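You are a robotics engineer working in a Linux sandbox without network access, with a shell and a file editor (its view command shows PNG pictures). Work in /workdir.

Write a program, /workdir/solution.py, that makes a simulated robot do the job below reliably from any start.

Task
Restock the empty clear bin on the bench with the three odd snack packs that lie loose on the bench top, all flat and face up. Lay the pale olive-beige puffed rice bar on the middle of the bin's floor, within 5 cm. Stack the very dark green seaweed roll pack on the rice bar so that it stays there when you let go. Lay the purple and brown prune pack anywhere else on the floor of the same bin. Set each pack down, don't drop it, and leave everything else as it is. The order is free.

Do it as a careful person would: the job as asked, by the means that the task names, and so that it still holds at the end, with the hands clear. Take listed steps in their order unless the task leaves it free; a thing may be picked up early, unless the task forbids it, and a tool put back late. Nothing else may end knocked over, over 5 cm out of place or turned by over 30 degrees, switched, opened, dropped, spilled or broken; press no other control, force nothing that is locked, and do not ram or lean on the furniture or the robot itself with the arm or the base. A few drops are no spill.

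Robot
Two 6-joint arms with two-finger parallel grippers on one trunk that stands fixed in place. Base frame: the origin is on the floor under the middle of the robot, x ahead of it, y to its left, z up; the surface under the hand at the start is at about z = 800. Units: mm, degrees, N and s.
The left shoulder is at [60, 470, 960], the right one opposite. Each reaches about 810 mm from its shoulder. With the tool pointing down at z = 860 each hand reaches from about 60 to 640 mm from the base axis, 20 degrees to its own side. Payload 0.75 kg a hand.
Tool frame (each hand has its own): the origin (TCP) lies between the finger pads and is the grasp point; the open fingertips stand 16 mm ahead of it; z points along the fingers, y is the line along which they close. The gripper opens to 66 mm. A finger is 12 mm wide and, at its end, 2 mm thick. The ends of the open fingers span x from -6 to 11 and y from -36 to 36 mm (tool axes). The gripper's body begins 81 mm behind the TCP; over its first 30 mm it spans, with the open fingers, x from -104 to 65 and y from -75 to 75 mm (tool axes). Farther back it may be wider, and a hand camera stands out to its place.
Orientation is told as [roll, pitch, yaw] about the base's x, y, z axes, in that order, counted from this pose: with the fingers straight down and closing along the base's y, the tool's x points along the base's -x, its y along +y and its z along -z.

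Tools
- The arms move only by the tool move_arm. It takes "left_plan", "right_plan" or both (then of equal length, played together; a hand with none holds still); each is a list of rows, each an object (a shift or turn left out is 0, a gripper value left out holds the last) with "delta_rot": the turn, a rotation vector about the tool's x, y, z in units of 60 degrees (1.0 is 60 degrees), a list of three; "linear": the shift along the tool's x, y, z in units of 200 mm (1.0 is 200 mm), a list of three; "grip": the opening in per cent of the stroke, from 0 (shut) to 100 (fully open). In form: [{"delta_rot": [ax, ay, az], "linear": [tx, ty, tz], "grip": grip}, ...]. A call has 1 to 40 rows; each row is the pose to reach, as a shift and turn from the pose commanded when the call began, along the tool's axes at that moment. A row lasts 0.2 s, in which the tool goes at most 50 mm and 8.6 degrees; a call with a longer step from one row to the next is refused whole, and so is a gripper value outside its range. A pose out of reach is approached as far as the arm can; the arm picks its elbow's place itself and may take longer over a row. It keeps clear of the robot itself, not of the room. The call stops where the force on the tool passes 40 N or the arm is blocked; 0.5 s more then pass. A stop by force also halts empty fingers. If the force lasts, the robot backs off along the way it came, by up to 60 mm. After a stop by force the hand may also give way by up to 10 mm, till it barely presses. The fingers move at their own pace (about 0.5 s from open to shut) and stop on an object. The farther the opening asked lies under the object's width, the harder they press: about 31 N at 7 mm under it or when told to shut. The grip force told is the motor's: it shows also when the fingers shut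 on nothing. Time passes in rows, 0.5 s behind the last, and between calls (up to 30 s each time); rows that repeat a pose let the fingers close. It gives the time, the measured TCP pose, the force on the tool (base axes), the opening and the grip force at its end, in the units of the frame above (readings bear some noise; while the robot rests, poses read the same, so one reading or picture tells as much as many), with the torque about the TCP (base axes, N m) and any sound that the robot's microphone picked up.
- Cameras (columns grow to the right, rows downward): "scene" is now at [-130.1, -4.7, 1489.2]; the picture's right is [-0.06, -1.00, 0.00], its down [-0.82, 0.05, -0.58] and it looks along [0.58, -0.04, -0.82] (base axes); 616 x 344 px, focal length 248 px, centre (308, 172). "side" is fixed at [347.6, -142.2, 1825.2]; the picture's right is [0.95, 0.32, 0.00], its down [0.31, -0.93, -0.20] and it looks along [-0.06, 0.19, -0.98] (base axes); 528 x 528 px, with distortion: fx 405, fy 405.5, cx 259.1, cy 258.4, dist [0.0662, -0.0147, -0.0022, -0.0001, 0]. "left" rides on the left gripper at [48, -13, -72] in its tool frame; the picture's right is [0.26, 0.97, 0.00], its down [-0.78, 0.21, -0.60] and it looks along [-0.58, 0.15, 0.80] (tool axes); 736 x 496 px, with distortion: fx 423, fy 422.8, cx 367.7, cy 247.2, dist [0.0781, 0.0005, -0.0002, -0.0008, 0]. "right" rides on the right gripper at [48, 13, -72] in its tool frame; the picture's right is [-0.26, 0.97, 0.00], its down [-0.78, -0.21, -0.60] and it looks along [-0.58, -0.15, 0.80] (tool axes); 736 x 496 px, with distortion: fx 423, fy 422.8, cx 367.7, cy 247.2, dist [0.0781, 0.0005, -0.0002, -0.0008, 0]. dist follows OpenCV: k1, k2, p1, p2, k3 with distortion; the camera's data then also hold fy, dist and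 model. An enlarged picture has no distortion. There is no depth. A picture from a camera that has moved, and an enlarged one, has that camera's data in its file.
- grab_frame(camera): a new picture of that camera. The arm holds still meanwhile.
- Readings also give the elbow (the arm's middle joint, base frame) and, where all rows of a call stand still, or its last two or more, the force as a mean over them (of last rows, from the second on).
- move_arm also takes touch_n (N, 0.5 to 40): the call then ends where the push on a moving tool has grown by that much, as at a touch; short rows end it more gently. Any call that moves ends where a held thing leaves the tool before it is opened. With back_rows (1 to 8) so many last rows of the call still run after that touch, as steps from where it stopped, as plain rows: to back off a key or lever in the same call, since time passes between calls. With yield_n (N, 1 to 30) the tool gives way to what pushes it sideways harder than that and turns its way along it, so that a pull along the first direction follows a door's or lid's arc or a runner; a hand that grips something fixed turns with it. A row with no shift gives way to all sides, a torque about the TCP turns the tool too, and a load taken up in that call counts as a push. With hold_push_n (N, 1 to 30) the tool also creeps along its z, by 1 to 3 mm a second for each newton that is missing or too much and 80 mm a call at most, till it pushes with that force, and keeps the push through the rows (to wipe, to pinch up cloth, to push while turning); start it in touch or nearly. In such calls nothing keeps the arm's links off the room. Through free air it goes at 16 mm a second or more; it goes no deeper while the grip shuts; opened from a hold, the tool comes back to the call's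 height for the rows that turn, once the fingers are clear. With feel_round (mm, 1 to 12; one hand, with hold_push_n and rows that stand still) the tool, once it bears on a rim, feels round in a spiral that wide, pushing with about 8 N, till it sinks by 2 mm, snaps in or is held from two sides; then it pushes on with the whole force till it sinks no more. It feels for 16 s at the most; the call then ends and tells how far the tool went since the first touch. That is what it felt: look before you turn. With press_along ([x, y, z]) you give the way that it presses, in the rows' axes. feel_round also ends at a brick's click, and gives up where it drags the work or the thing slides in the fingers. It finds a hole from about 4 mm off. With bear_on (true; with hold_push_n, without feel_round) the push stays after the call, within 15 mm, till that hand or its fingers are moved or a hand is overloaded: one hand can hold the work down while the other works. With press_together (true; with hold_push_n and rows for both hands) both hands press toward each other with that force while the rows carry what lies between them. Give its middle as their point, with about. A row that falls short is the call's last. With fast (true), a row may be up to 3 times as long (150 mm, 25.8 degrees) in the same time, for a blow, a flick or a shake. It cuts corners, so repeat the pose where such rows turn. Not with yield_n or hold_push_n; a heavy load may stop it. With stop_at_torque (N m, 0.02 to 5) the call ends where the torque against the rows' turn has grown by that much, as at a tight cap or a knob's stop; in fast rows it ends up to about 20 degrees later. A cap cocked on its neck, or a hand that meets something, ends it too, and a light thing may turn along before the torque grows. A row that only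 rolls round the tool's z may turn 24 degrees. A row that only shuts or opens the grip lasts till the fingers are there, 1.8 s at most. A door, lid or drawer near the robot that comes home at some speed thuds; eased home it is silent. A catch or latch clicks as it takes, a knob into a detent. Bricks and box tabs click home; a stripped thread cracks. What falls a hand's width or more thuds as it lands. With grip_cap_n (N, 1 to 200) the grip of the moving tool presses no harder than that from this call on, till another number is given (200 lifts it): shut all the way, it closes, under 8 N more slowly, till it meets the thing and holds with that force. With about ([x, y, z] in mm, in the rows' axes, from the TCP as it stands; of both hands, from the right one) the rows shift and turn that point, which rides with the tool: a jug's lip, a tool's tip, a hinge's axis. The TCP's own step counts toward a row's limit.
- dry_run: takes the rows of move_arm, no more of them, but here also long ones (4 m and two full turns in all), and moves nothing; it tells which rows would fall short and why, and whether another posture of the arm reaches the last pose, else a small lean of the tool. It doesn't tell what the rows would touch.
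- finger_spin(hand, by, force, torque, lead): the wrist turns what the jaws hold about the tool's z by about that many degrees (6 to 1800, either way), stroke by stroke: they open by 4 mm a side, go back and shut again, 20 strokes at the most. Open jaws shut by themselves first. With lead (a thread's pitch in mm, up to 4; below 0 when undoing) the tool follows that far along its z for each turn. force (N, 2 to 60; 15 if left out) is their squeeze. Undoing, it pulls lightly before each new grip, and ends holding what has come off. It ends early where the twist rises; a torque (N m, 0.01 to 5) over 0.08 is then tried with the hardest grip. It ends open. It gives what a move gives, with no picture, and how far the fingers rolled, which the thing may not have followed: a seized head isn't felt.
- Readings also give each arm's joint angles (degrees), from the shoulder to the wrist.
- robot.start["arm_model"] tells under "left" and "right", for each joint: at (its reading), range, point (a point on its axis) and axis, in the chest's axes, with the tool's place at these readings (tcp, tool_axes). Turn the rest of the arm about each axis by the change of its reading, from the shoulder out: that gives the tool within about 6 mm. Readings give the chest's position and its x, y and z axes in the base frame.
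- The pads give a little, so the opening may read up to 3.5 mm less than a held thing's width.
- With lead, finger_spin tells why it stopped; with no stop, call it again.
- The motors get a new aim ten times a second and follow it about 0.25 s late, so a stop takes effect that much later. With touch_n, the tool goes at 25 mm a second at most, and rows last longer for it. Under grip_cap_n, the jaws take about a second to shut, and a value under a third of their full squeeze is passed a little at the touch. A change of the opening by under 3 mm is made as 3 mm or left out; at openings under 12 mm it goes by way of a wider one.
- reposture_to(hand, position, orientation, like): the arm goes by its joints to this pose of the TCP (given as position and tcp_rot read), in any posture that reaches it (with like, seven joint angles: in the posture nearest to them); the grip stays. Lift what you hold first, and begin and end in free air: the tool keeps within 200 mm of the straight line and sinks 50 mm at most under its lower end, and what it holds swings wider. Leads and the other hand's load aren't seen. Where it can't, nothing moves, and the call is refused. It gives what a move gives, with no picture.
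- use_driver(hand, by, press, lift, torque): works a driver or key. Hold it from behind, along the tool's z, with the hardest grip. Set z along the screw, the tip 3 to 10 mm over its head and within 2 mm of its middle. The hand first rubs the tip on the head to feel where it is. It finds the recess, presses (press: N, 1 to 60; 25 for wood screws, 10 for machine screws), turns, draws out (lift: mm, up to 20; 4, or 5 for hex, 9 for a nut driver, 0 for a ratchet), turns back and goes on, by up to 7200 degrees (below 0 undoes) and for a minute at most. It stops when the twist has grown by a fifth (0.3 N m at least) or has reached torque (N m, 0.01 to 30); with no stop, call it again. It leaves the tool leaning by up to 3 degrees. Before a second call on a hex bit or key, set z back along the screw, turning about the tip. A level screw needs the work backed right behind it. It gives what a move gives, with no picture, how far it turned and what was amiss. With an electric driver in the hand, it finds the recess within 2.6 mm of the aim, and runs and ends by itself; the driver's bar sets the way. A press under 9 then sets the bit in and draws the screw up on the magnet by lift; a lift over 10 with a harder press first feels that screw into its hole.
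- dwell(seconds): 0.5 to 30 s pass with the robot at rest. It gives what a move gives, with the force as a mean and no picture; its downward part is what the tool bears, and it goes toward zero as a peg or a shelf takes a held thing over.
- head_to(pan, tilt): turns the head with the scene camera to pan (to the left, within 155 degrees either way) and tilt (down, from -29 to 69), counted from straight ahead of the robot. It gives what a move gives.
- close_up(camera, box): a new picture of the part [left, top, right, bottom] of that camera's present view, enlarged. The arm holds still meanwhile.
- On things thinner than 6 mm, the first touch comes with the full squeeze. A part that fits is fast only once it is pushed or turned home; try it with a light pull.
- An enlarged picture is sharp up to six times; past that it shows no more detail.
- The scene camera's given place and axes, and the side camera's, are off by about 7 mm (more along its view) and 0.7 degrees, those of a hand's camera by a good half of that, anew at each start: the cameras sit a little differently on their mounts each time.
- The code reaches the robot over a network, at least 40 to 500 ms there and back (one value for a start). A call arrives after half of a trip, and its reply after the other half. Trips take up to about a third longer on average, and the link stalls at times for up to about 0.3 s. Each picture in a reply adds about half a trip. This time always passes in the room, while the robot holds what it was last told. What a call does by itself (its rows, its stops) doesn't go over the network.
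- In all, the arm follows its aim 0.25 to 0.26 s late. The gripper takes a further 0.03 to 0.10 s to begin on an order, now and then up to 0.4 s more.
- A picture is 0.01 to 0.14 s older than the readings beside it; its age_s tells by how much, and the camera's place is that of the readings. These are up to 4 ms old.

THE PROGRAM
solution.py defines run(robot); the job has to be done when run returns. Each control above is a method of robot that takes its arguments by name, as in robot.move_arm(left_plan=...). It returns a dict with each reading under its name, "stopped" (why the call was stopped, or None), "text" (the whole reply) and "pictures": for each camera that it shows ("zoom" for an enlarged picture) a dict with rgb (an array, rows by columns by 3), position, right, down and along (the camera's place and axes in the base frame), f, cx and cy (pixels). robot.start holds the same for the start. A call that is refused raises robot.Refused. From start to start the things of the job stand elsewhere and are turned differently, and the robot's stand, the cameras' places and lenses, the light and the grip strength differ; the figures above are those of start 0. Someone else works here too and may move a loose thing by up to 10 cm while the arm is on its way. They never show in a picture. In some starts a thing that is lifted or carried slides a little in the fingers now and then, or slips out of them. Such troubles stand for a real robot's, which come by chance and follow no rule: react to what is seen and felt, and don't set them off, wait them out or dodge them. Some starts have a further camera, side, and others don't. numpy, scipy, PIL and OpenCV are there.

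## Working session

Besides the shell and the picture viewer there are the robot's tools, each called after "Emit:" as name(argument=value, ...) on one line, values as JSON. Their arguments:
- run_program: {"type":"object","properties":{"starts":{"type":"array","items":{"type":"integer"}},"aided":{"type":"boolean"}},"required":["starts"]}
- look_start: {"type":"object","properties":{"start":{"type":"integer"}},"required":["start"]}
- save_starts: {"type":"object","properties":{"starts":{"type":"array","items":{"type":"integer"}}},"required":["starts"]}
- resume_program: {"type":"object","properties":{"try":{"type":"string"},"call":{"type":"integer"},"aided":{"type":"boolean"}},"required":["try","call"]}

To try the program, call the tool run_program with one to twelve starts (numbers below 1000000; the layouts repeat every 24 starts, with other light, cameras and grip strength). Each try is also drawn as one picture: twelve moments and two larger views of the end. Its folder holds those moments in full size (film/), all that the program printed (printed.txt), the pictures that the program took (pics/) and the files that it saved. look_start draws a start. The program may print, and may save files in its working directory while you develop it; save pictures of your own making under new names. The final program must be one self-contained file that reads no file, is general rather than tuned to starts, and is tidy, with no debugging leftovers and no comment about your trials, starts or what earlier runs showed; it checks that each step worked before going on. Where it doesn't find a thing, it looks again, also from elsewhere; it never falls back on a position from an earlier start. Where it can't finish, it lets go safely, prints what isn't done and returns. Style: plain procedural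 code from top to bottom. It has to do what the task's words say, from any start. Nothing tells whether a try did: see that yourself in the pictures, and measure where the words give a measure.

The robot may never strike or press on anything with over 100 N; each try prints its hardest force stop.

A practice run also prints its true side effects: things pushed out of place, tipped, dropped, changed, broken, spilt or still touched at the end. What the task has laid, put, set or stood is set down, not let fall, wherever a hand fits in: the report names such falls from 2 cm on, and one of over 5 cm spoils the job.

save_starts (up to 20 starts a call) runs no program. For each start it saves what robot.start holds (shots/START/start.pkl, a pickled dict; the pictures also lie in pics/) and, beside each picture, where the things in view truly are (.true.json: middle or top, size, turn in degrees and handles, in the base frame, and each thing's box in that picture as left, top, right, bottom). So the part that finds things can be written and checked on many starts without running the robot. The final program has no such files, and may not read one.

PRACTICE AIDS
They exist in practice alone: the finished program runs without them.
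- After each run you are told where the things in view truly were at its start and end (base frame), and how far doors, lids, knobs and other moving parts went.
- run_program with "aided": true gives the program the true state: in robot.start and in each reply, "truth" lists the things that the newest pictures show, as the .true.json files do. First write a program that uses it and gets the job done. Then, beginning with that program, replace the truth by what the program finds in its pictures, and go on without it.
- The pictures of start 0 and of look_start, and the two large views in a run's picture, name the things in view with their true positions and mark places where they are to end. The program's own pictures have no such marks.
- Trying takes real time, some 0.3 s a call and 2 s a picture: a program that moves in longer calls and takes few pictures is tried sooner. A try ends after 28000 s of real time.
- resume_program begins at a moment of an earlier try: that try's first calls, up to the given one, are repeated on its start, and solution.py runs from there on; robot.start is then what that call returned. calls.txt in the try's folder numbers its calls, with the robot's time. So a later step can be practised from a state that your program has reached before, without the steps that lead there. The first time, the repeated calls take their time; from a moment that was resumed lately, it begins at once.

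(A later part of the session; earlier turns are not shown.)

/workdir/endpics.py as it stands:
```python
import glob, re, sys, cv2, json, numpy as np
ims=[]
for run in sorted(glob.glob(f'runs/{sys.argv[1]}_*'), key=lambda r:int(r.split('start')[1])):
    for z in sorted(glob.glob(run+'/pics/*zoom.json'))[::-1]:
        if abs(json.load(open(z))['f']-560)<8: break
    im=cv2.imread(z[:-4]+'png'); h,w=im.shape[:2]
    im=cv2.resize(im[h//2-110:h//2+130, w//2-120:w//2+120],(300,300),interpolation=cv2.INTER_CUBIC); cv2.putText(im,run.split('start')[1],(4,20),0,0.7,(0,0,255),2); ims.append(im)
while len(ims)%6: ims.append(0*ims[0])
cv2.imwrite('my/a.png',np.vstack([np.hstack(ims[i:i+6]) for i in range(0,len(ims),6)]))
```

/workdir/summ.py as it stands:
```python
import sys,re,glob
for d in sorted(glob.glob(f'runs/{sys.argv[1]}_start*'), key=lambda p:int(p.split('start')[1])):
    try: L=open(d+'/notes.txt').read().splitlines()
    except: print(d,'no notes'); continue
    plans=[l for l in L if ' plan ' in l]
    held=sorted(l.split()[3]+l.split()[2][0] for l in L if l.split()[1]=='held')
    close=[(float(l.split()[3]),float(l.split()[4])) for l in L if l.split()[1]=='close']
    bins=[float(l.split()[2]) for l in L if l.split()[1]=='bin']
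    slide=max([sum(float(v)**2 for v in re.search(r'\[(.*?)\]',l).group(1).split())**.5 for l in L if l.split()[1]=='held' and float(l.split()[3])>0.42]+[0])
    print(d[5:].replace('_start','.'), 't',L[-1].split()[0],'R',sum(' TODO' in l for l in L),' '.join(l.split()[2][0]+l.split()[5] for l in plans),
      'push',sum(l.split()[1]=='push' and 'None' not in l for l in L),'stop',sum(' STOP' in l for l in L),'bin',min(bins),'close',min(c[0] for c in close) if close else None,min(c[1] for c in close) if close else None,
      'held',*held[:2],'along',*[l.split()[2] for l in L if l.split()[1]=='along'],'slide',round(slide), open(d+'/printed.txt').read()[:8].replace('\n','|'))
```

```bash
cd /workdir && wc -l src.py && sed -n 1,420p src.py
```

```text
1183 src.py
"""Restocks the empty clear bin: rice bar in the middle, seaweed pack on top of it, prune pack beside them.

The program looks over the bench, does the first thing that is still amiss, and looks again, until all is in place.
Units are mm and degrees. A hand's pose is x, y, z, roll, lean, yaw; a pack is x, y, z, yaw, tilt; the bin is x, y, yaw.
"""
import itertools

import cv2
import numpy as np
from scipy import ndimage
from scipy.spatial.transform import Rotation

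BENCH_Z = 800.0
FLOOR_Z = BENCH_Z + 4
BIN_HALF = (158, 108)
PACK_SIZE = {'rice': (104, 58, 28), 'seaweed': (104, 58, 22), 'prune': (104, 56, 22)}
PACK_HALF = (52, 29)
WAIST = {'rice': 2.0, 'seaweed': 2.1, 'prune': 1.1}
# Mean and spread of each pack's main colour and of its mark, against the bench, as tones() gives them.
PRINT = {'rice': (((-0.5, 0.03, -0.22), (0.25, 0.04, 0.07)), ((-0.25, -0.01, -0.04), (0.25, 0.04, 0.07))),
         'seaweed': (((-1.15, -0.05, -0.18), (0.35, 0.04, 0.09)), ((-0.8, -0.07, -0.6), (0.35, 0.05, 0.2))),
         'prune': (((-0.68, 0.16, -0.07), (0.3, 0.06, 0.08)), ((-0.6, 0.18, 0.27), (0.3, 0.08, 0.11)))}
STACK_RISE = 23.0
GOAL_WORDS = {'middle': "on the middle of the bin's floor", 'aside': "on the bin's floor", 'stack': 'on the rice bar'}
MAX_ROUNDS = 16

SHOULDER = {'left': np.array([60, 470, 960.0]), 'right': np.array([60, -470, 960.0])}
PARK = {'left': (300, 470, 1070, 0, 0, 0), 'right': (280, -440, 1090, 0, 0, 0)}
REACH, WRIST = 590.0, 200.0
OPEN = 66.0
# The packs are soft: a set opening carries them, a set force would crush them.
HOLD = {'rice': 41.0, 'seaweed': 38.0, 'prune': 35.0}
TIP_GAP = 1.5
TRAVEL_Z = 975.0
LEANS = (-10, 0, 10, 20, 30)
TURNS = np.arange(0, 360, 15)
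UP = np.array([0, 0, 1.0])
CLUTTER_CORNER, CLUTTER_CELL = np.array([150, -600, BENCH_Z]), np.array([6, 6, 30])


# Geometry

def wrap(degrees):
    return (degrees + 180) % 360 - 180


def turn(axis, degrees):
    return Rotation.from_euler(axis, degrees, degrees=True).as_matrix()


def tool_axes(pose):
    """Lean tips the top of the tool toward its own x."""
    return turn('yxz', [-pose[4], pose[3], pose[5]]) @ np.diag([-1.0, 1, -1])


def bearing(hand, places):
    d = np.asarray(places)[..., :2] - SHOULDER[hand][:2]
    return np.degrees(np.arctan2(d[..., 1], d[..., 0]))


def unwound(hand, pose):
    """The same pose with its yaw counted from the arm's own direction, so that the wrist never winds up."""
    return np.r_[pose[:5], bearing(hand, pose) + wrap(pose[5] - bearing(hand, pose))]


def raised(pose, z):
    return np.r_[pose[:2], z, pose[3:]]


def backed(pose, distance):
    return np.r_[pose[:3] - distance * tool_axes(pose)[:, 2], pose[3:]]


def from_bin(job, points):
    return np.asarray(points) @ turn('z', job['bin'][2]).T + [*job['bin'][:2], BENCH_Z]


def bin_local(job, places):
    return (np.asarray(places)[..., :2] - job['bin'][:2]) @ turn('z', job['bin'][2])[:2, :2]


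def in_bin(job, places):
    return np.all(np.abs(bin_local(job, places)) < BIN_HALF, axis=-1)


def gap_to_box(points, box, half, top, side=1):
    """Least room (negative for a clash) between sets of points and an upright box at (x, y, yaw).

    With side -1 the points belong inside its walls. Room in height counts more, since it is better known."""
    local = (points[..., :2] - np.float32(box[:2])) @ np.float32(turn('z', box[2])[:2, :2])
    over_x, over_y = np.abs(local[..., 0]) - half[0], np.abs(local[..., 1]) - half[1]
    level = side * (np.hypot(np.maximum(over_x, 0), np.maximum(over_y, 0)) + np.minimum(np.maximum(over_x, over_y), 0))
    above = 1.6 * (points[..., 2] - (top(local) if callable(top) else top))
    return (np.hypot(np.maximum(level, 0), np.maximum(above, 0)) + np.minimum(np.maximum(level, above), 0)).min(-1)


def wall_top(local):
    return BENCH_Z + np.where((local[..., 0] < -120) & (np.abs(local[..., 1]) < 85), 95, 125)


def gap_to_pack(points, pack):
    return gap_to_box(points, pack[[0, 1, 3]], PACK_HALF, pack[2] + 12)


def pack_rim(pack):
    return pack_outline('rice')[0][1::3, 0] @ turn('z', pack[3]).T + pack[:3]


def gap_between(pack, other):
    """The room between two packs as seen from above."""
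    grid = np.array(list(itertools.product(np.linspace(-52, 52, 9), np.linspace(-28, 28, 5), [0])))
    return gap_to_box(grid @ turn('z', pack[3]).T + pack[:3], other[[0, 1, 3]], PACK_HALF, np.inf)


# Shapes

def pillow(name, u, v, pinch=0.0):
    """Points on a pack's upper face in its own frame, for u and v from -1 to 1. Fingers pinch its waist."""
    length, width, height = PACK_SIZE[name]
    half = width / 2 - WAIST[name] * (1 - u * u) - pinch * np.exp(-(u / 0.4) ** 2)
    rise = np.maximum(1 - np.abs(u / 0.88) ** 3, 0) ** 0.75 * (1 - np.abs(v) ** 2.5) ** 0.6
    return np.stack([u * (length / 2 - 0.7), v * half, rise * height / 2], -1)


def pack_outline(name, pinch=0.0):
    """For places round a pack's seam: the points that may form its silhouette there, and the seam's direction."""
    long, short = np.linspace(-0.95, 0.95, 22), np.linspace(-0.9, 0.9, 12)
    u = np.r_[long, np.ones(12), -long, -np.ones(12)][:, None]
    v = np.r_[-np.ones(22), short, np.ones(22), -short][:, None]
    inward, end = np.array([1, 0.93, 0.85, 0.75, 0.6]), np.abs(u) == 1
    upper = pillow(name, u * np.where(end, inward, 1), v * np.where(end, 1, inward), pinch)
    ahead = np.repeat([(1, 0, 0), (0, 1, 0), (-1, 0, 0), (0, -1, 0)], [22, 12, 22, 12], 0)
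    return np.concatenate([upper, upper * [1, 1, -1]], 1), ahead


def print_regions(name, u, v):
    """Where a pack's main colour and its mark lie, for places u, v (mm) on it."""
    body = (np.abs(u) < 51) & (np.abs(v) < 27)
    mark = {'rice': (np.abs(u) < 20) & (np.abs(v) < 13), 'seaweed': np.hypot((u - 28) / 12, v / 17) < 1,
            'prune': (u > 6) & (u < 45)}[name]
    return body & ~mark, body & mark


def finger_corners(opening, side):
    corners = np.array([(-14.8, 36.3, -20), (-2.5, 33, 16), (7.4, 33, 16), (7.4, 35.5, 16), (14.7, 51.6, -20)])
    return (corners + [0, (opening - OPEN) / 2, 0]) * [1, side, 1]


def finger_outline():
    """The open fingers' silhouette as the hand's camera sees it, in the tool frame."""
    rim, ahead = [], []
    for side in (1, -1):
        corners = finger_corners(OPEN, side)[::side]
        for a, b in zip(corners, corners[1:]):
            if np.linalg.norm(b - a) > 5:
                rim += list(np.linspace(a, b, 14)[1:-1])
                ahead += [(a - b) / np.linalg.norm(b - a)] * 12
    return np.array(rim)[:, None], np.array(ahead)


def hand_hull(hand):
    """Points along the edges of the open gripper, its cameras and its wrist, in the tool frame."""
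    eye = -13 if hand == 'left' else 13
    edges = []
    for x, y, z in (((-22, 20), (-75, 75), (-71, -98)), ((45, 65), (eye - 10, eye + 10), (-66, -92)),
                    ((-104, -60), (-22, 22), (-92, -145)), ((-35, 35), (-35, 35), (-135, -230))):
        corners = list(itertools.product(x, y, z))
        edges += [(a, b) for a, b in itertools.combinations(corners, 2) if np.not_equal(a, b).sum() == 1]
    for sx, sy in itertools.product((1, -1), (1, -1)):
        knee = (15 * sx, 52 * sy, -20)
        edges += [((2 + 5 * sx, 36 * sy, 16), knee), (knee, (22 * sx, 62 * sy, -71))]
    points = np.vstack([np.linspace(a, b, int(np.linalg.norm(np.subtract(a, b)) / 30) + 2) for a, b in edges])
    return np.unique(points.round(), axis=0)


def bin_wires():
    """Points on the bin's rims and upright edges, their directions and their wires' numbers. Its x points to the back."""
    wires = [[(158, -108, 125), (158, 108, 125)]]
    for y in (-108, 108):
        wires += [[(158, y, 125), (0, y, 125)], [(-158, y, 95), (-158, y * 0.42, 95)],
                  [(0, y, 125), (-120, y, 125), (-140, y, 120), (-153, y, 109), (-158, y, 95)],
                  [(-158, y, 95), (-158, y, 0)], [(158, y, 125), (158, y, 0)]]
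    points, ahead, number = [], [], []
    for k, wire in enumerate(wires):
        for a, b in zip(np.array(wire, float), np.array(wire[1:], float)):
            count = int(np.linalg.norm(b - a) / 14) + 1
            points += [a + (b - a) * (i + 0.5) / count for i in range(count)]
            ahead += [(b - a) / np.linalg.norm(b - a)] * count
            number += [k] * count
    return np.array(points), np.array(ahead), np.array(number)


# Reading pictures

def project(cam, points):
    """Pixel places (column, row) of points."""
    d = np.asarray(points, float) - cam['position']
    depth = np.maximum(d @ cam['along'], 1.0)
    x, y = d @ cam['right'] / depth, d @ cam['down'] / depth
    if 'dist' in cam:
        k1, k2, p1, p2 = cam['dist'][:4]
        r2 = np.minimum(x * x + y * y, 4.0)
        gain = 1 + k1 * r2 + k2 * r2 * r2
        x, y = x * gain + 2 * p1 * x * y + p2 * (r2 + 2 * x * x), y * gain + p1 * (r2 + 2 * y * y) + 2 * p2 * x * y
    return np.stack([cam['cx'] + cam['f'] * x, cam['cy'] + cam.get('fy', cam['f']) * y], -1) - 0.5


def along_ray(cam, point, z):
    """The point at height z that the camera sees in the same place."""
    return cam['position'] + (point - cam['position']) * (z - cam['position'][2]) / (point[2] - cam['position'][2])


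def moved_camera(cam, rot, pos):
    return dict(cam, position=rot @ cam['position'] + pos, **{k: rot @ cam[k] for k in ('right', 'down', 'along')})


def sample(image, pixels):
    return cv2.remap(np.float32(image), np.float32(pixels), None, cv2.INTER_LINEAR)


def tones(cam, blur=1.0):
    """Log brightness, red over green and blue over green; the light only adds a constant to each."""
    r, g, b = np.log(cv2.GaussianBlur(np.float32(cam['rgb']), (0, 0), blur) + 5).transpose(2, 0, 1)
    return np.dstack([(r + g + b) / 3, r - g, b - g])


def bench_tone(colours):
    return np.median(colours[colours[:, 0] >= np.percentile(colours[:, 0], 60)], 0)


def silhouette(cam, points, grow=0):
    mask = np.zeros(cam['rgb'].shape[:2], np.uint8)
    cv2.fillConvexPoly(mask, cv2.convexHull(np.int32(project(cam, np.reshape(points, (-1, 3))).round())), 1)
    return cv2.dilate(mask, np.ones((2 * grow + 1, 2 * grow + 1)))


def pack_silhouette(cam, name, pack, grow=0):
    return silhouette(cam, pack_outline(name)[0] @ turn('z', pack[3]).T + pack[:3], grow)


def fit_outline(cam, inside, usable, rim, ahead, pose, start, slack, reach):
    """Moves a rigid outline onto the border of the region 'inside', seeking 'reach' pixels to either side.

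    A pose is a rotation matrix and a position here; slack (mm, degrees) holds it near the pose 'start'.
    Returns the pose, the share of the visible outline that lies on a border, and the share that is visible."""
    planes = tones(cam) * [1, 3, 3]
    steps = np.arange(-reach - 8, reach + 9)
    rot, pos = pose
    for spread in (reach / 2, reach / 4, 3, 1.5):
        world = rim @ rot.T + pos
        pixels = project(cam, world)
        along = project(cam, world[:, 0] + ahead @ rot.T) - pixels[:, 0]
        normal = np.c_[-along[:, 1], along[:, 0]] / np.linalg.norm(along, axis=1, keepdims=True)
        outermost = np.arange(len(rim)), np.einsum('nkj,nj->nk', pixels, normal).argmax(1)
        world, pixels = world[outermost], pixels[outermost]
        moved = [world + e for e in np.eye(3)] + [world + np.cross(np.radians(e), world - pos) for e in np.eye(3)]
        slope = np.stack([((project(cam, m) - pixels) * normal).sum(1) for m in moved], 1)
        line = pixels[:, None] + steps[:, None] * normal[:, None]
        seen = ndimage.minimum_filter1d(sample(usable, line), 7) > 0.9
        sharp = np.linalg.norm(np.gradient(sample(planes, line), axis=1), axis=2)
        drop = ndimage.correlate1d(sample(inside, line), np.r_[np.ones(8), 0, -np.ones(8)] / 8)
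        border = np.maximum(drop, 0) ** 2 * sharp / (sharp + 0.06) * seen
        off = np.r_[pos - start[1], Rotation.from_matrix(rot @ start[0].T).as_rotvec(degrees=True)]
        change = np.zeros(6)
        for _ in range(8):
            weight = border * np.exp(-0.5 * ((steps - (slope @ change)[:, None]) / spread) ** 2)
            aim = weight @ steps / (weight.sum(1) + 1e-9)
            trust = weight.sum(1) / (weight.sum(1) + 0.2) / (2 * spread) ** 2
            change = np.linalg.solve(slope.T * trust @ slope + np.diag(1 / np.square(slack)),
                                     slope.T @ (trust * aim) - off / np.square(slack))
        rot, pos = Rotation.from_rotvec(change[3:], degrees=True).as_matrix() @ rot, pos + change[:3]
    shown = seen[:, len(steps) // 2]
    return (rot, pos), (weight.sum(1)[shown] > 0.2).sum() / max(shown.sum(), 1), shown.mean()


def fit_pack(cam, usable, name, pose, slack):
    """Fits a pack's outline, fresh or with the waist that fingers leave. The pose, how well it fits, how much is seen."""
    return max((fit_waisted(cam, usable, name, pose, slack, pinch) for pinch in (0, 4)), key=lambda found: found[1])


def fit_waisted(cam, usable, name, pose, slack, pinch):
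    """Fits one outline, telling the pack from what lies round it by the colours of this very picture."""
    rim, ahead = pack_outline(name, pinch)
    cells = np.int32(np.clip((tones(cam, 1.5) - [1.5, -1.2, -1.4]) / [0.2, 0.06, 0.06], 0, 39)) @ [1600, 40, 1]
    start = pose
    for margin in (8, 3):
        scale = cam['f'] / max((pose[1] - cam['position']) @ cam['along'], 50)
        mask = silhouette(cam, rim @ pose[0].T + pose[1])
        depth = (cv2.distanceTransform(mask, cv2.DIST_L2, 3) - cv2.distanceTransform(1 - mask, cv2.DIST_L2, 3)) / scale
        own, other = [ndimage.gaussian_filter(np.bincount(cells[zone & (usable > 0)], minlength=40 ** 3)
                                              .reshape(40, 40, 40) / (zone.sum() + 1.0), 0.8).ravel()
                      for zone in (depth > margin / 2 + pinch, (depth < -margin / 2) & (depth > -20))]
        inside = ((own + 1e-7) / (own + other + 2e-7))[cells]
        pose, fit, shown = fit_outline(cam, inside, usable, rim, ahead, pose, start, slack, int(margin * scale) + 6)
    return pose, fit, shown


def as_pack(rot, pos):
    return np.r_[pos, np.degrees(np.arctan2(rot[1, 0], rot[0, 0])), np.degrees(np.arccos(min(rot[2, 2], 1)))]


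def search_pack(cam, usable, name, middle, half, yaws):
    """The best match of a pack's colours within 'half' of the point 'middle': its score and the pack."""
    xs, ys = [middle[k] + np.arange(-half[k] - 66, half[k] + 67, 3.0) for k in (0, 1)]
    grid = np.stack(np.broadcast_arrays(xs[None], ys[:, None], middle[2] + PACK_SIZE[name][2] / 4), -1)
    pixels = project(cam, grid)
    seen = np.float32(sample(usable, pixels) > 0.9)
    best = 0.0, np.r_[middle, 0, 0]
    if seen.sum() < 300:
        return best
    colours = sample(tones(cam, 1.2 * cam['f'] / np.linalg.norm(middle - cam['position'])), pixels)
    colours -= bench_tone(colours[seen > 0])
    likes = [np.float32(seen * np.exp(-0.25 * (((colours - mean) / spread) ** 2).sum(-1))) for mean, spread in PRINT[name]]
    for yaw in yaws:
        u, v = np.tensordot(turn('z', -yaw)[:2, :2], np.meshgrid(np.arange(-66, 67, 3), np.arange(-66, 67, 3)), 1)
        main, mark = print_regions(name, u, v)
        ring = (np.abs(u) < 62) & (np.abs(v) < 39) & ~((np.abs(u) < 54) & (np.abs(v) < 31))
        in_main, in_mark, shown, in_ring, ring_shown = [
            cv2.matchTemplate(image, np.float32(region), cv2.TM_CCORR) for image, region in
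            ((likes[0], main), (likes[1], mark), (seen, main | mark), (likes[0], ring), (seen, ring))]
        score = (in_main + in_mark) / (0.75 * shown + 0.25 * (main | mark).sum()) - 0.6 * in_ring / (ring_shown + 20)
        if score.max() > best[0]:
            row, column = np.unravel_index(score.argmax(), score.shape)
            best = float(score.max()), np.array([xs[column + 22], ys[row + 22], middle[2], yaw, 0])
    return best


def face_pattern(cam, name, rot, pos, margin=0):
    """The fine pattern on the middle of a pack's face, spread out flat at a pixel a mm."""
    u, v = np.meshgrid(np.arange(-30 - margin, 31 + margin), np.arange(-16 - margin // 4, 17 + margin // 4))
    z = pillow(name, np.clip(u / 52, -0.6, 0.6), np.clip(v / 29, -0.55, 0.55))[..., 2]
    flat = sample(cam['light'], project(cam, np.dstack([u, v, z]) @ rot.T + pos))
    return np.tanh((cv2.GaussianBlur(flat, (0, 0), 0.7) - cv2.GaussianBlur(flat, (0, 0), 3)) / 0.1)


def line_maps(cam):
    """How much each pixel looks like a thin dark line on a plain ground, for twelve directions."""
    light = tones(cam, 0.5)[..., 0]
    x, y = np.meshgrid(np.arange(-10, 11), np.arange(-10, 11))
    maps = []
    for angle in np.radians(np.arange(0, 180, 15)):
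        along, across = x * np.cos(angle) + y * np.sin(angle), (y * np.cos(angle) - x * np.sin(angle)) / 1.4
        bell = np.exp(-0.5 * (across ** 2 + (along / 4) ** 2))
        kernel = (across ** 2 - (across ** 2 * bell).sum() / bell.sum()) * bell
        maps.append(cv2.filter2D(light, -1, kernel / bell.sum()))
    maps = np.array(maps)
    busy = cv2.GaussianBlur(np.abs(maps).mean(0), (0, 0), 6) + 2 * np.percentile(np.abs(maps), 40) + 1e-5
    return np.clip(maps / busy / 2, 0, 1)


def match_bin(cam, maps, middle, xs, ys, yaws):
    """For each yaw, the shift from 'middle' at which the bin's wires lie best on lines: (score, x, y, yaw), best first."""
    points, ahead, number = bin_wires()
    share = np.eye(number.max() + 1)[number] / np.bincount(number)
    places = middle + np.array([(x, y, 0) for x in xs for y in ys])
    found = []
    for yaw in yaws:
        world = places[:, None] + points @ turn('z', yaw).T
        pixels = project(cam, world)
        along = project(cam, world + ahead @ turn('z', yaw).T) - pixels
        way = np.int32(np.round(np.degrees(np.arctan2(along[..., 1], along[..., 0])) / 15)) % 12
        column, row = np.int32(np.clip(pixels.round(), 0, np.array(maps.shape[:0:-1]) - 1)).transpose(2, 0, 1)
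        score = np.sqrt(maps[way, row, column] @ share + 0.05) @ np.bincount(number) / len(number)
        found.append((score.max(), *places[score.argmax(), :2], yaw))
    return sorted(found, reverse=True)


def label_seen(cam, x, y, yaw):
    """How well the place of the front wall's label card stands out in colour from the bin's floor."""
    card = [[(-160, u, v) for u in range(-30, 31, 6)] for v in range(45, 85, 5)]
    floor = [[(u, v, 0) for u in range(-140, 141, 10)] for v in range(-90, 91, 10)]
    card, floor = [sample(tones(cam)[..., 2], project(cam, np.array(p) @ turn('z', yaw).T + [x, y, BENCH_Z]))
                   for p in (card, floor)]
    return np.clip(np.abs(card - np.median(floor)) / 0.15, 0, 1).mean()


def search_bin(cam, middle, half, yaws):
    """The best match of the clear bin, either way round, within 'half' of the place 'middle': its score and the bin."""
    maps, near, found = line_maps(cam), np.arange(-8, 8.1, 1.0), []
    wide = ndimage.maximum_filter(maps, (1, 5, 5))
    xs, ys = [np.arange(-h, h + 1, 7) for h in half]
    for flip in (0, 180):
        for _, x, y, yaw in match_bin(cam, wide, np.r_[middle, BENCH_Z], xs, ys, yaws + flip)[:3]:
            for z in BENCH_Z + np.array([-14, 0, 14]):
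                start = along_ray(cam, np.array([x, y, BENCH_Z]), z)
                score, *place, turned = match_bin(cam, maps, start, 2 * near, near[::2], yaw + np.arange(-2, 2.1, 0.5))[0]
                place = along_ray(cam, np.r_[place, z], BENCH_Z)[:2]
                found.append((score + 0.2 * label_seen(cam, *place, turned), *place, turned))
    return max(found)[0], np.array(max(found)[1:])


def clutter_map(job, cam):
    """For several heights, the distance to whatever else may stand that high on the bench.

    A column is taken as filled as far up as the camera sees no bench behind it. The green tray is known to be low,
    and a heap may have clear walls round it."""
    grid = CLUTTER_CORNER + np.moveaxis(np.indices((100, 200, 7)), 0, -1) * CLUTTER_CELL
    pixels = project(cam, grid)
    colours = tones(cam, 1.5)
    colours -= bench_tone(sample(colours, pixels[20:60, 30:170, 0]).reshape(-1, 3))
    busy = np.uint8((np.hypot(colours[..., 1], colours[..., 2]) > 0.11) | (colours[..., 0] < -0.55))
    for name, pack in job['packs'].items():
        busy &= 1 - pack_silhouette(cam, name, pack, 7)
    busy &= 1 - silhouette(cam, from_bin(job, bin_wires()[0]), 2)
    busy = cv2.morphologyEx(busy, cv2.MORPH_CLOSE, np.ones((15, 15)))
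    filled = np.cumprod(sample(busy, pixels.reshape(100, -1, 2)).reshape(100, 200, 7) > 0.5, 2) > 0
    job['bench'] = ndimage.distance_transform_edt(~filled[..., 0]) * CLUTTER_CELL[0]
    filled &= (np.cumsum(~filled[..., 0], 0) > 15)[..., None]
    green = ndimage.binary_opening(sample(colours[..., 1], pixels[..., 0, :]) < -0.3, iterations=1)
    if green.any():
        tray = cv2.fillConvexPoly(np.zeros(green.shape, np.uint8), cv2.convexHull(cv2.findNonZero(np.uint8(green))), 1)
        filled[ndimage.binary_dilation(tray, iterations=4), 2:] = False
    filled[ndimage.binary_dilation(filled[..., 2], iterations=3), :4] = True
    filled[-1] = True
    return np.dstack([ndimage.distance_transform_edt(~f) - ndimage.distance_transform_edt(f)
                      for f in np.moveaxis(filled, 2, 0)]) * CLUTTER_CELL[0]


def clutter_cells(job, points):
    cells = np.int32(np.floor((points - CLUTTER_CORNER) / CLUTTER_CELL + [0.5, 0.5, 0]))
```

```bash
cd /workdir && python endpics.py 028; python summ.py 028 | cut -c1-220 | head -150
```

```text
028.148 t 261 R 5 r0.3 r0.05 p0.06 s0.04 push 0 stop 0 bin 0.93 close 0.43 0.68 held 0.58s 0.59s along slide 5 Done: th
028.151 t 221 R 4 r0.07 p0.31 s0.17 push 0 stop 0 bin 1.0 close 0.34 0.81 held 0.59s 0.63s along slide 9 Done: th
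028.152 t 288 R 5 r0.4 r0.06 p0.1 s0.07 s0.07 push 0 stop 1 bin 0.91 close 0.38 0.74 held 0.29s 0.57s along slide 4 Done: th
028.153 t 254 R 5 r0.04 p0.39 p0.14 s0.04 push 0 stop 0 bin 0.92 close 0.33 0.67 held 0.53s 0.53s along slide 2 Done: th
028.157 t 311 R 6 r0.44 r0.1 p0.17 p0.2 p0.23 s0.12 push 0 stop 0 bin 0.78 close 0.19 0.14 held 0.57s 0.58s along slide 5 Done: th
028.161 t 271 R 4 r0.1 p0.22 s0.29 push 0 stop 0 bin 0.96 close 0.4 0.89 held 0.61s 0.64s along slide 6 Done: th
028.164 t 312 R 6 r0.02 r0.11 p0.43 p0.13 s0.04 push 0 stop 0 bin 0.91 close 0.24 0.11 held 0.57p 0.58p along slide 5 Done: th
028.167 t 265 R 5 r0.05 p0.21 s0.26 s0.05 push 0 stop 0 bin 0.97 close 0.37 0.77 held 0.54s 0.56s along slide 4 Done: th
028.175 t 255 R 4 r0.07 p0.27 s0.16 push 0 stop 0 bin 0.97 close 0.37 0.8 held 0.68s 0.69s along slide 4 Done: th
028.181 t 262 R 5 r0.38 r0.12 p0.17 s0.31 push 0 stop 0 bin 0.84 close 0.43 0.81 held 0.62s 0.64s along slide 8 Done: th
028.185 t 268 R 5 r0.42 r0.08 p0.1 s0.29 push 0 stop 0 bin 0.92 close 0.39 0.82 held 0.57p 0.61p along slide 4 Done: th
028.188 t 291 R 5 r0.02 p0.44 p0.1 s0.04 push 0 stop 0 bin 0.94 close 0.32 0.68 held 0.55s 0.55s along slide 5 Done: th
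```

```bash
cd /workdir && sed -n 420,800p src.py
```

```text
    cells = np.int32(np.floor((points - CLUTTER_CORNER) / CLUTTER_CELL + [0.5, 0.5, 0]))
    return tuple(np.moveaxis(np.clip(cells, 0, np.array(job['clutter'].shape) - 1), -1, 0))


# Planning

def pull_in(hand, places, axes, extra=0):
    """The nearest places at the same height that the tool reaches."""
    wrist = places - WRIST * axes[:, 2] - SHOULDER[hand]
    out = np.linalg.norm(wrist[..., :2], axis=-1, keepdims=True)
    limit = np.sqrt(np.maximum((REACH + extra) ** 2 - wrist[..., 2:] ** 2, 200.0 ** 2))
    return places + wrist * [1, 1, 0] * (np.clip(out, 160, limit) / out - 1)


def within_reach(hand, places, axes):
    """Whether the arm gets there with its wrist joints well inside their ranges and clear of the trunk."""
    wrist = places - WRIST * axes[:, 2] - SHOULDER[hand]
    out, span = np.linalg.norm(wrist[:, :2], axis=1), np.linalg.norm(wrist, axis=1)
    slope = np.arctan2(wrist[:, 2], out) - np.arccos(np.minimum((span ** 2 + 300 ** 2 - 306 ** 2) / (600 * span), 1))
    forearm = np.c_[wrist[:, :2] * (np.cos(slope) / out)[:, None], np.sin(slope)]
    hinge = np.cross(forearm, axes[:, 2])
    bend = np.degrees(np.arccos(np.clip(forearm @ axes[:, 2], -1, 1)))
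    twist = np.degrees(np.arccos(hinge @ axes[:, 1] / (np.linalg.norm(hinge, axis=1) + 1e-9)))
    yaw = np.degrees(np.arctan2(-axes[0, 1], axes[1, 1]))
    return ((span <= REACH) & (out > 180) & (wrist[:, 0] > 80) & (bend > 25) & (bend < 118) & (twist < 155)
            & (np.abs(wrap(yaw - bearing(hand, places))) < 150) & (places[:, 0] > 207 + 33 * abs(axes[0, 1])))


def grasp_offset(name, lean):
    """From a lying pack's middle to the TCP, for a tool yaw of zero."""
    angle = np.radians(lean)
    back = 16 + (TIP_GAP + 5 * abs(np.sin(angle)) - PACK_SIZE[name][2] / 2) / np.cos(angle)
    return np.array([2 - back * np.sin(angle), 0, back * np.cos(angle)])


def grasp_pose(hand, name, pack, lean, turned):
    """The hand's pose at a pack, turned from its long axis."""
    yaw = pack[3] + turned
    return unwound(hand, np.r_[pack[:3] + turn('z', yaw) @ grasp_offset(name, lean), 0, lean, yaw])


def room(job, hand, places, axes, way, others, load=()):
    """The room that the hand and its load have at these TCP places, and on the way there from the direction 'way'."""
    result = np.full(len(places), -99.0)
    ok = within_reach(hand, places + job['drift'][hand][:3], commanded(job, hand, job['bin'], axes))
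    if ok.any():
        shape = np.float32([*(job['hull'][hand] @ axes.T), *load])
        inside = in_bin(job, places[ok])
        gaps = []
        for back in (90, 45, 0):
            points = np.float32(pull_in(hand, places[ok] + back * way, axes))[:, None] + shape[shape[:, 2] < 160 - back]
            gaps.append(gap_to_box(points, job['bin'], BIN_HALF, wall_top, np.where(inside, -1, 1)[:, None]) - 2)
            if not inside.all():
                gaps.append(job['clutter'][clutter_cells(job, points)].min(-1) * 0.7 + 4)
        result[ok] = np.min(gaps + [gap_to_pack(points, pack) + 6 for pack in others], axis=0)
    return result


def risk(gap):
    return np.exp(-np.maximum(gap, -40) / 8)


def lean_cost(lean):
    """A leaning hand judges distances badly and brings its camera close to the bench."""
    return 0.0004 * abs(lean - 5) + 0.0007 * max(lean - 22, 0) ** 2


def other_packs(job, name):
    """The packs that are in the way of this one; what lies under it is not."""
    own = job['packs'].get(name)
    return [pack for other, pack in job['packs'].items() if other != name and (own is None or pack[2] > own[2] - 8)]


def pose_risk(job, hand, name, pose, shifts=((0, 0, 0),)):
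    axes = tool_axes(pose)
    return risk(room(job, hand, pose[:3] + shifts, axes, -axes[:, 2], other_packs(job, name)) + 5)


def pick_options(job, name, pack):
    """The ways to take a pack, as (risk, hand, lean, turn). A way that has missed counts as riskier."""
    options = [(pose_risk(job, hand, name, grasp_pose(hand, name, pack, lean, turned))[0] + lean_cost(lean)
                + 0.04 * job['misses'].count(('pick', name, hand, lean, turned)), hand, lean, turned)
               for hand, lean, turned in itertools.product(SHOULDER, LEANS, (0, 180))]
    return sorted(option for option in options if option[0] < 100)


def lay_options(job, name, picks, spots, others):
    """For each tool yaw (TURNS from the bin's) and spot: the least risk of taking the pack and laying it there, and how."""
    least = np.full((len(TURNS), len(spots)), 1e3)
    how = np.zeros(least.shape + (2,), int)
    for hand, lean in itertools.product({pick[1] for pick in picks}, LEANS):
        cost, k = min((pick[0] + 0.0002 * (pick[2] - lean) ** 2 + 0.001 * max(abs(pick[2] - lean) - 20, 0) ** 2, k)
                      for k, pick in enumerate(picks) if pick[1] == hand)
        cost += lean_cost(lean) + 0.15 * job['misses'].count(('lay', name, hand, lean))
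        for j, yaw in enumerate(job['bin'][2] + TURNS):
            offset = turn('z', yaw) @ grasp_offset(name, lean)
            axes, load = tool_axes([0, 0, 0, 0, lean, yaw]), pack_rim(np.r_[-offset, yaw])
            total = cost + risk(room(job, hand, spots + offset, axes, UP, others, load))
            how[j, total < least[j]] = k, lean
            least[j] = np.minimum(least[j], total)
    return least, how


def floor_spots(job, name, half):
    grid = [(x, y, 0) for x in range(-half[0], half[0] + 1, 12) for y in range(-half[1], half[1] + 1, 12)]
    return from_bin(job, grid) + UP * (FLOOR_Z - BENCH_Z + PACK_SIZE[name][2] / 2)


def crossing_cost(yaws, yaw):
    return 0.04 * np.sin(np.radians(yaws - yaw)) ** 2


def detour_cost(job, name):
    return 0.06 * job['misses'].count(('detour', name))


def relay_options(job, name, picks, others):
    """The picks that become possible once the pack has been laid elsewhere on the bench, each with the plan for that."""
    spots = np.array([(x, y, BENCH_Z + PACK_SIZE[name][2] / 2) for x in range(250, 480, 25) for y in range(-300, 301, 25)])
    spots = spots[(job['bench'][clutter_cells(job, spots)[:2]] > 60) & ~in_bin(job, spots)]
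    if not (picks and len(spots)):
        return {}
    least, how = lay_options(job, name, picks, spots, others)
    relays, yaws = {}, job['bin'][2] + TURNS
    for hand, lean in itertools.product(SHOULDER, LEANS):
        places = np.vstack([spots, spots + (spots - SHOULDER[hand]) * [0.025, 0.025, 0]])
        again = np.zeros(least.shape)
        for j, yaw in enumerate(yaws):
            axes, offset = tool_axes([0, 0, 0, 0, lean, yaw]), turn('z', yaw) @ grasp_offset(name, lean)
            again[j] = risk(room(job, hand, places + offset, axes, -axes[:, 2], others).reshape(2, -1).min(0))
        total = 0.2 + lean_cost(lean) + least + np.minimum(again, np.roll(again, len(TURNS) // 2, 0))
        j, k = np.unravel_index(total.argmin(), total.shape)
        relays[total[j, k] + detour_cost(job, name), hand, lean, -1] = {
            'goal': 'bench', 'pick': picks[how[j, k, 0]], 'spot': spots[k], 'lean': how[j, k, 1], 'yaw': yaws[j]}
    return relays


def free_slides(job, name):
    """The ways in which a pack can be slid, as (heading, whether by its top, the fingertips' first and last shift, place).

    The fingertips push it from behind or, where they don't fit in there, draw it along by its top."""
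    pack, slides = job['packs'][name], []
    inside = in_bin(job, pack)
    for heading, distance in itertools.product(range(0, 360, 30), (40, 65)):
        way = turn('z', pack[3] + heading)[:, 0]
        after = pack + np.r_[way * distance, 0, 0]
        gaps = [gap_to_box(pack_rim(after), job['bin'], BIN_HALF, np.inf, -1 if inside else 1)]
        gaps += [gap_between(after, other) for other in other_packs(job, name)]
        if min(gaps) < 8 or not (inside or job['bench'][clutter_cells(job, after[:3])[:2]] > 35):
            continue
        slides.append((heading, True, 10 * UP - 10 * way, 14 * UP + (distance - 5) * way, after))
        if heading % 90 == 0:
            behind = PACK_HALF[heading % 180 // 90] + 16
            slides.append((heading, False, -behind * way, (distance - behind + 10) * way, after))
    return slides


def push_options(job, name):
    """The picks that become possible once the pack has been slid aside, each with the plan for that."""
    slides, pushes = free_slides(job, name), {}
    if not slides:
        return pushes
    headings, by_top, firsts, lasts, afters = map(np.array, zip(*slides))
    ways, efforts = list(itertools.product(SHOULDER, LEANS, range(0, 360, 30))), []
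    for hand, lean, turned in ways:
        pose = grasp_pose(hand, name, job['packs'][name], lean, turned)
        effort = sum(pose_risk(job, hand, name, pose, shifts) for shifts in (firsts, lasts)) + 2 * lean_cost(lean)
        effort += np.where(by_top, 0.5, 0.05 * (headings % 180 == 0) + 9 * ((headings - turned) % 180 > 0))
        efforts.append(effort + 0.15 * job['misses'].count(('push', name, hand, turned)))
    efforts = np.array(efforts) + 0.0003 * np.linalg.norm(lasts - firsts, axis=1)
    for k in np.argsort(efforts.min(0))[:12]:
        effort, stroke = efforts[:, k].min(), (*ways[efforts[:, k].argmin()], firsts[k], lasts[k])
        for cost, hand, lean, _ in pick_options(job, name, afters[k]) if effort < 2.5 else []:
            pushes[0.12 + 0.4 * effort + cost + detour_cost(job, name), hand, lean, -2] = {'stroke': stroke}
    return pushes


def later_picks(job, name):
    """The ways to take a pack later on, when the others are out of the way."""
    picks = pick_options(job, name, job['packs'][name])
    return [*picks, *push_options(job, name), *relay_options(job, name, picks, [])]


def later_risk(job, spots):
    """For each yaw and spot of the rice bar, the risk that is left for stacking on it and for the prune pack."""
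    total, yaws = np.zeros((len(TURNS), len(spots))), job['bin'][2] + TURNS
    picks = {name: later_picks(job, name) for name in ('seaweed', 'prune') if name in job['packs']}
    if picks.get('seaweed'):
        least = lay_options(job, 'seaweed', picks['seaweed'], spots + STACK_RISE * UP, [])[0]
        total += [(least + crossing_cost(yaws, yaw)[:, None]).min(0) for yaw in yaws]
    if picks.get('prune'):
        free = floor_spots(job, 'prune', (120, 72))
        least, how = lay_options(job, 'prune', picks['prune'], free, [])
        j, k = np.nonzero(least < least.min() + 0.5)
        low = np.array([(2, -36, 16), (2, 36, 16), (65, -20, -66), (65, 20, -66)])
        shapes = {lean: [*pack_rim(np.zeros(4)), *(low @ tool_axes([0, 0, 0, 0, lean, 0]).T + grasp_offset('prune', lean))]
                  for lean in LEANS}
        points = np.float32([shapes[how[a, b, 1]] @ turn('z', yaws[a]).T + free[b] for a, b in zip(j, k)])
        total += [[(least[j, k] + risk(gap_to_pack(points, np.r_[spot, yaw]) + 6)).min() for spot in spots] for yaw in yaws]
    return total


def middle_place(job):
    return np.r_[from_bin(job, [0, 0, 18]), job['bin'][2] + 90, 0]


def plan_lay(job, name, goal, picks):
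    """The first move of the safest way to get a pack to its goal ('middle', 'stack' or 'aside'), or None.

    It is a stroke that slides the pack clear, or a pick with the spot, lean and yaw for laying it down."""
    if not picks or (goal == 'stack' and 'rice' not in job['packs']):
        return None
    others, yaws = [pack for other, pack in job['packs'].items() if other != name], job['bin'][2] + TURNS
    rice, detours = job['packs'].get('rice'), relay_options(job, name, picks, others)
    detours.update(push_options(job, name) if name in job['packs'] else {})
    if goal == 'middle':
        spots = floor_spots(job, name, (24, 24))
        spots = spots[np.linalg.norm(bin_local(job, spots), axis=1) < 28]
        extra = later_risk(job, spots) + 0.0001 * (bin_local(job, spots) ** 2).sum(1)
    elif goal == 'stack':
        spots, others = rice[None, :3] + STACK_RISE * UP, [pack for pack in others if pack is not rice]
        extra = crossing_cost(yaws, rice[3])[:, None]
    else:
        spots, extra = floor_spots(job, name, (120, 72)), 0
        others += [middle_place(job)] if rice is None or not in_bin(job, rice) else []
    picks = [*picks, *detours]
    least, how = lay_options(job, name, picks, spots, others)
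    j, k = np.unravel_index((least + extra).argmin(), least.shape)
    pick, yaw = picks[how[j, k, 0]], yaws[j]
    if goal == 'stack' and abs(wrap(2 * (rice[3] - yaw))) < 16:
        yaw += wrap(2 * (rice[3] - yaw)) / 2
    plan = detours.get(pick, {'goal': goal, 'pick': pick, 'spot': spots[k], 'lean': how[j, k, 1], 'yaw': yaw})
    note(job, 'plan', name, plan.get('goal', 'push'), 'risk', least[j, k].round(2), (least + extra).min().round(2), *([plan['stroke']] if 'stroke' in plan else [np.round(plan['pick'][0], 2), plan['pick'][1:], bin_local(job, plan['spot']).round(), plan['lean'], round(plan['yaw'])]))
    return dict(plan, risk=least[j, k]) if least[j, k] < 2 else None


# Moving

def slant(job, hand, place):
    """The turn from the direction in which the arm reads its tool to the one that it truly has, as far as it is known."""
    return Rotation.from_rotvec(turn('z', bearing(hand, place)) @ job['slant'][hand], degrees=True)


def commanded(job, hand, place, axes):
    """The axes that the arm has to be told so that its tool truly has the given ones."""
    return slant(job, hand, place).as_matrix().T @ axes


def read_pose(job, hand):
    place, angles = job['read'][hand + '_position'], job['read'][hand + '_tcp_rot']
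    true = slant(job, hand, place) * Rotation.from_euler('xyz', angles, degrees=True)
    back, roll, yaw = true.as_euler('yxz', degrees=True)
    return unwound(hand, np.array([*place, roll, -back, yaw]))


def send(job, hand, rows, end):
    """Plays rows that end at the pose 'end'. False if the arm was stopped or fell well short of it."""
    try:
        job['read'] = job['robot'].move_arm(**{hand + '_plan': rows})
    except job['robot'].Refused as refusal:
        print(f'A move of the {hand} arm was refused: {refusal}')
        return False
    short = job['read']['stopped'] or 'out of reach' in job['read']['text']
    job['aim'][hand] = read_pose(job, hand) if short else end
    note(job, 'STOP', hand, job['read']['stopped'] or [l for l in job['read']['text'].splitlines() if 'out of reach' in l], job['aim'][hand].round(), job['read'][hand + '_ft_force']) if short else None
    return not job['read']['stopped'] and np.linalg.norm(job['aim'][hand][:3] - end[:3]) < 25


def move(job, hand, goals, step=40):
    """Moves through these poses, kept within reach, by 'step' mm a row at most. False if stopped on the way."""
    poses, last = [job['aim'][hand]], job['aim'][hand]
    for goal in np.array(goals, float):
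        count = max(np.linalg.norm(goal[:3] - last[:3]) / step, np.abs(goal[3:] - last[3:]).sum() / 7, 1)
        for pose in np.linspace(last, goal, int(np.ceil(count)) + 1)[1:]:
            pose = np.r_[pull_in(hand, pose[:3], commanded(job, hand, pose, tool_axes(pose)), 8), pose[3:]]
            poses += list(np.linspace(poses[-1], pose, int(np.linalg.norm(pose[:3] - poses[-1][:3]) / 48) + 2)[1:])
        last = goal
    for first in range(1, len(poses), 40):
        part = [job['aim'][hand], *poses[first:first + 40]]
        axes = [commanded(job, hand, pose, tool_axes(pose)) for pose in part]
        rows = [{'linear': list((pose[:3] - part[0][:3]) @ axes[0] / 200),
                 'delta_rot': list(Rotation.from_matrix(axes[0].T @ turned).as_rotvec(degrees=True) / 60)}
                for pose, turned in zip(part, axes)]
        if not send(job, hand, rows[1:], part[-1]):
            return False
    return True


def settle(job, hand, goal, within=1.0, tries=5, step=12):
    """Leads the soft arm until its readings agree with the goal. False if it was stopped."""
    for _ in range(tries):
        error = goal - read_pose(job, hand)
        error[5] = wrap(error[5])
        note(job, 'settle', within, error.round(1), job['read'][hand + '_ft_force'], file='trace.txt')
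        if np.linalg.norm(error[:2]) < within and abs(error[2]) < 1.5 * within and np.abs(error[3:]).max() < 2 * within:
            break
        if not move(job, hand, [job['aim'][hand] + error], step):
            return False
    return True


def touch_down(job, hand, goal, way):
    """Leads the hand from the direction 'way' down to the goal or onto what is under it. False if it was stopped.

    It goes by short steps, since the joints stick and slip, and eases off in the end so that the fingers can slide."""
    for _ in range(10):
        above = read_pose(job, hand)[2] - goal[2]
        if above < 1.5 or (above < 6 and job['read'][hand + '_ft_force'][2] > 12):
            break
        if not settle(job, hand, goal + np.r_[way * max(above - 6, 0) / way[2], 0, 0, 0], 1, 1, 4):
            return False
    for _ in range(6):
        note(job, 'ease', 0, (goal - read_pose(job, hand)).round(1), job['read'][hand + '_ft_force'], file='trace.txt')
        if job['read'][hand + '_ft_force'][2] < 7:
            break
        move(job, hand, [raised(job['aim'][hand], job['aim'][hand][2] + 2)])
    return True


def rest(job):
    job['read'] = job['robot'].dwell(seconds=0.5)


def set_opening(job, hand, opening):
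    """Opens the fingers at once, or closes them by small steps."""
    for _ in range(3):
        width = job['read'][hand + '_grip_width']
        if abs(width - opening) > 2.5:
            widths = np.linspace(width, opening, max(int((width - opening) / 5), 1) + 1)[1:]
            send(job, hand, [{'grip': 100 * width / OPEN} for width in widths], job['aim'][hand])
            rest(job)


def rise(job, hand):
    """Straight up to the height for travelling, slowly at first."""
    for _ in range(3):
        aim = job['aim'][hand]
        if aim[2] >= TRAVEL_Z - 1 or (move(job, hand, [raised(aim, min(aim[2] + 35, TRAVEL_Z))], 12)
                                      and move(job, hand, [raised(aim, TRAVEL_Z)], 30)):
            return True
    return False


def travel(job, hand, pose):
    """Over all things to the place above a pose."""
    return rise(job, hand) and move(job, hand, [raised(pose, max(pose[2], TRAVEL_Z))])


def park(job, hand):
    for _ in range(2):
        if np.abs(job['aim'][hand] - PARK[hand]).max() > 1 and rise(job, hand):
            aim = job['aim'][hand]
            move(job, hand, [raised(aim, max(aim[2], TRAVEL_Z + 40)), PARK[hand]])


# Looking

def zoom(job, place, focal):
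    """An enlarged picture of the scene camera round a place, with this focal length."""
    cam = job['scene']
    size = np.array(cam['rgb'].shape[1::-1])
    half = size / 2 * min(cam['f'] / focal, 1)
    middle = np.clip(project(cam, place) + 0.5, half, size - half)
    return job['robot'].close_up(camera='scene', box=[*(middle - half), *(middle + half)])['pictures']['zoom']


def aim_head(job, pan):
    job['read'] = job['robot'].head_to(pan=pan, tilt=54)
    job['scene'] = job['robot'].grab_frame(camera='scene')['pictures']['scene']


def hand_view(job, hand):
    """A picture of the hand's camera with its place in the tool frame, and the pixels that the fingers leave free.

    The camera's true seat is found from the open fingers, the only thing that is dark in all its pictures."""
    rest(job)
    rgb = job['robot'].grab_frame(camera=hand)['pictures'][hand]['rgb']
    opening = job['read'][hand + '_grip_width']
    if opening > OPEN - 1:
        given, straight = job['given'][hand], (np.eye(3), np.zeros(3))
        given['rgb'] = np.maximum(given['rgb'], rgb)
```

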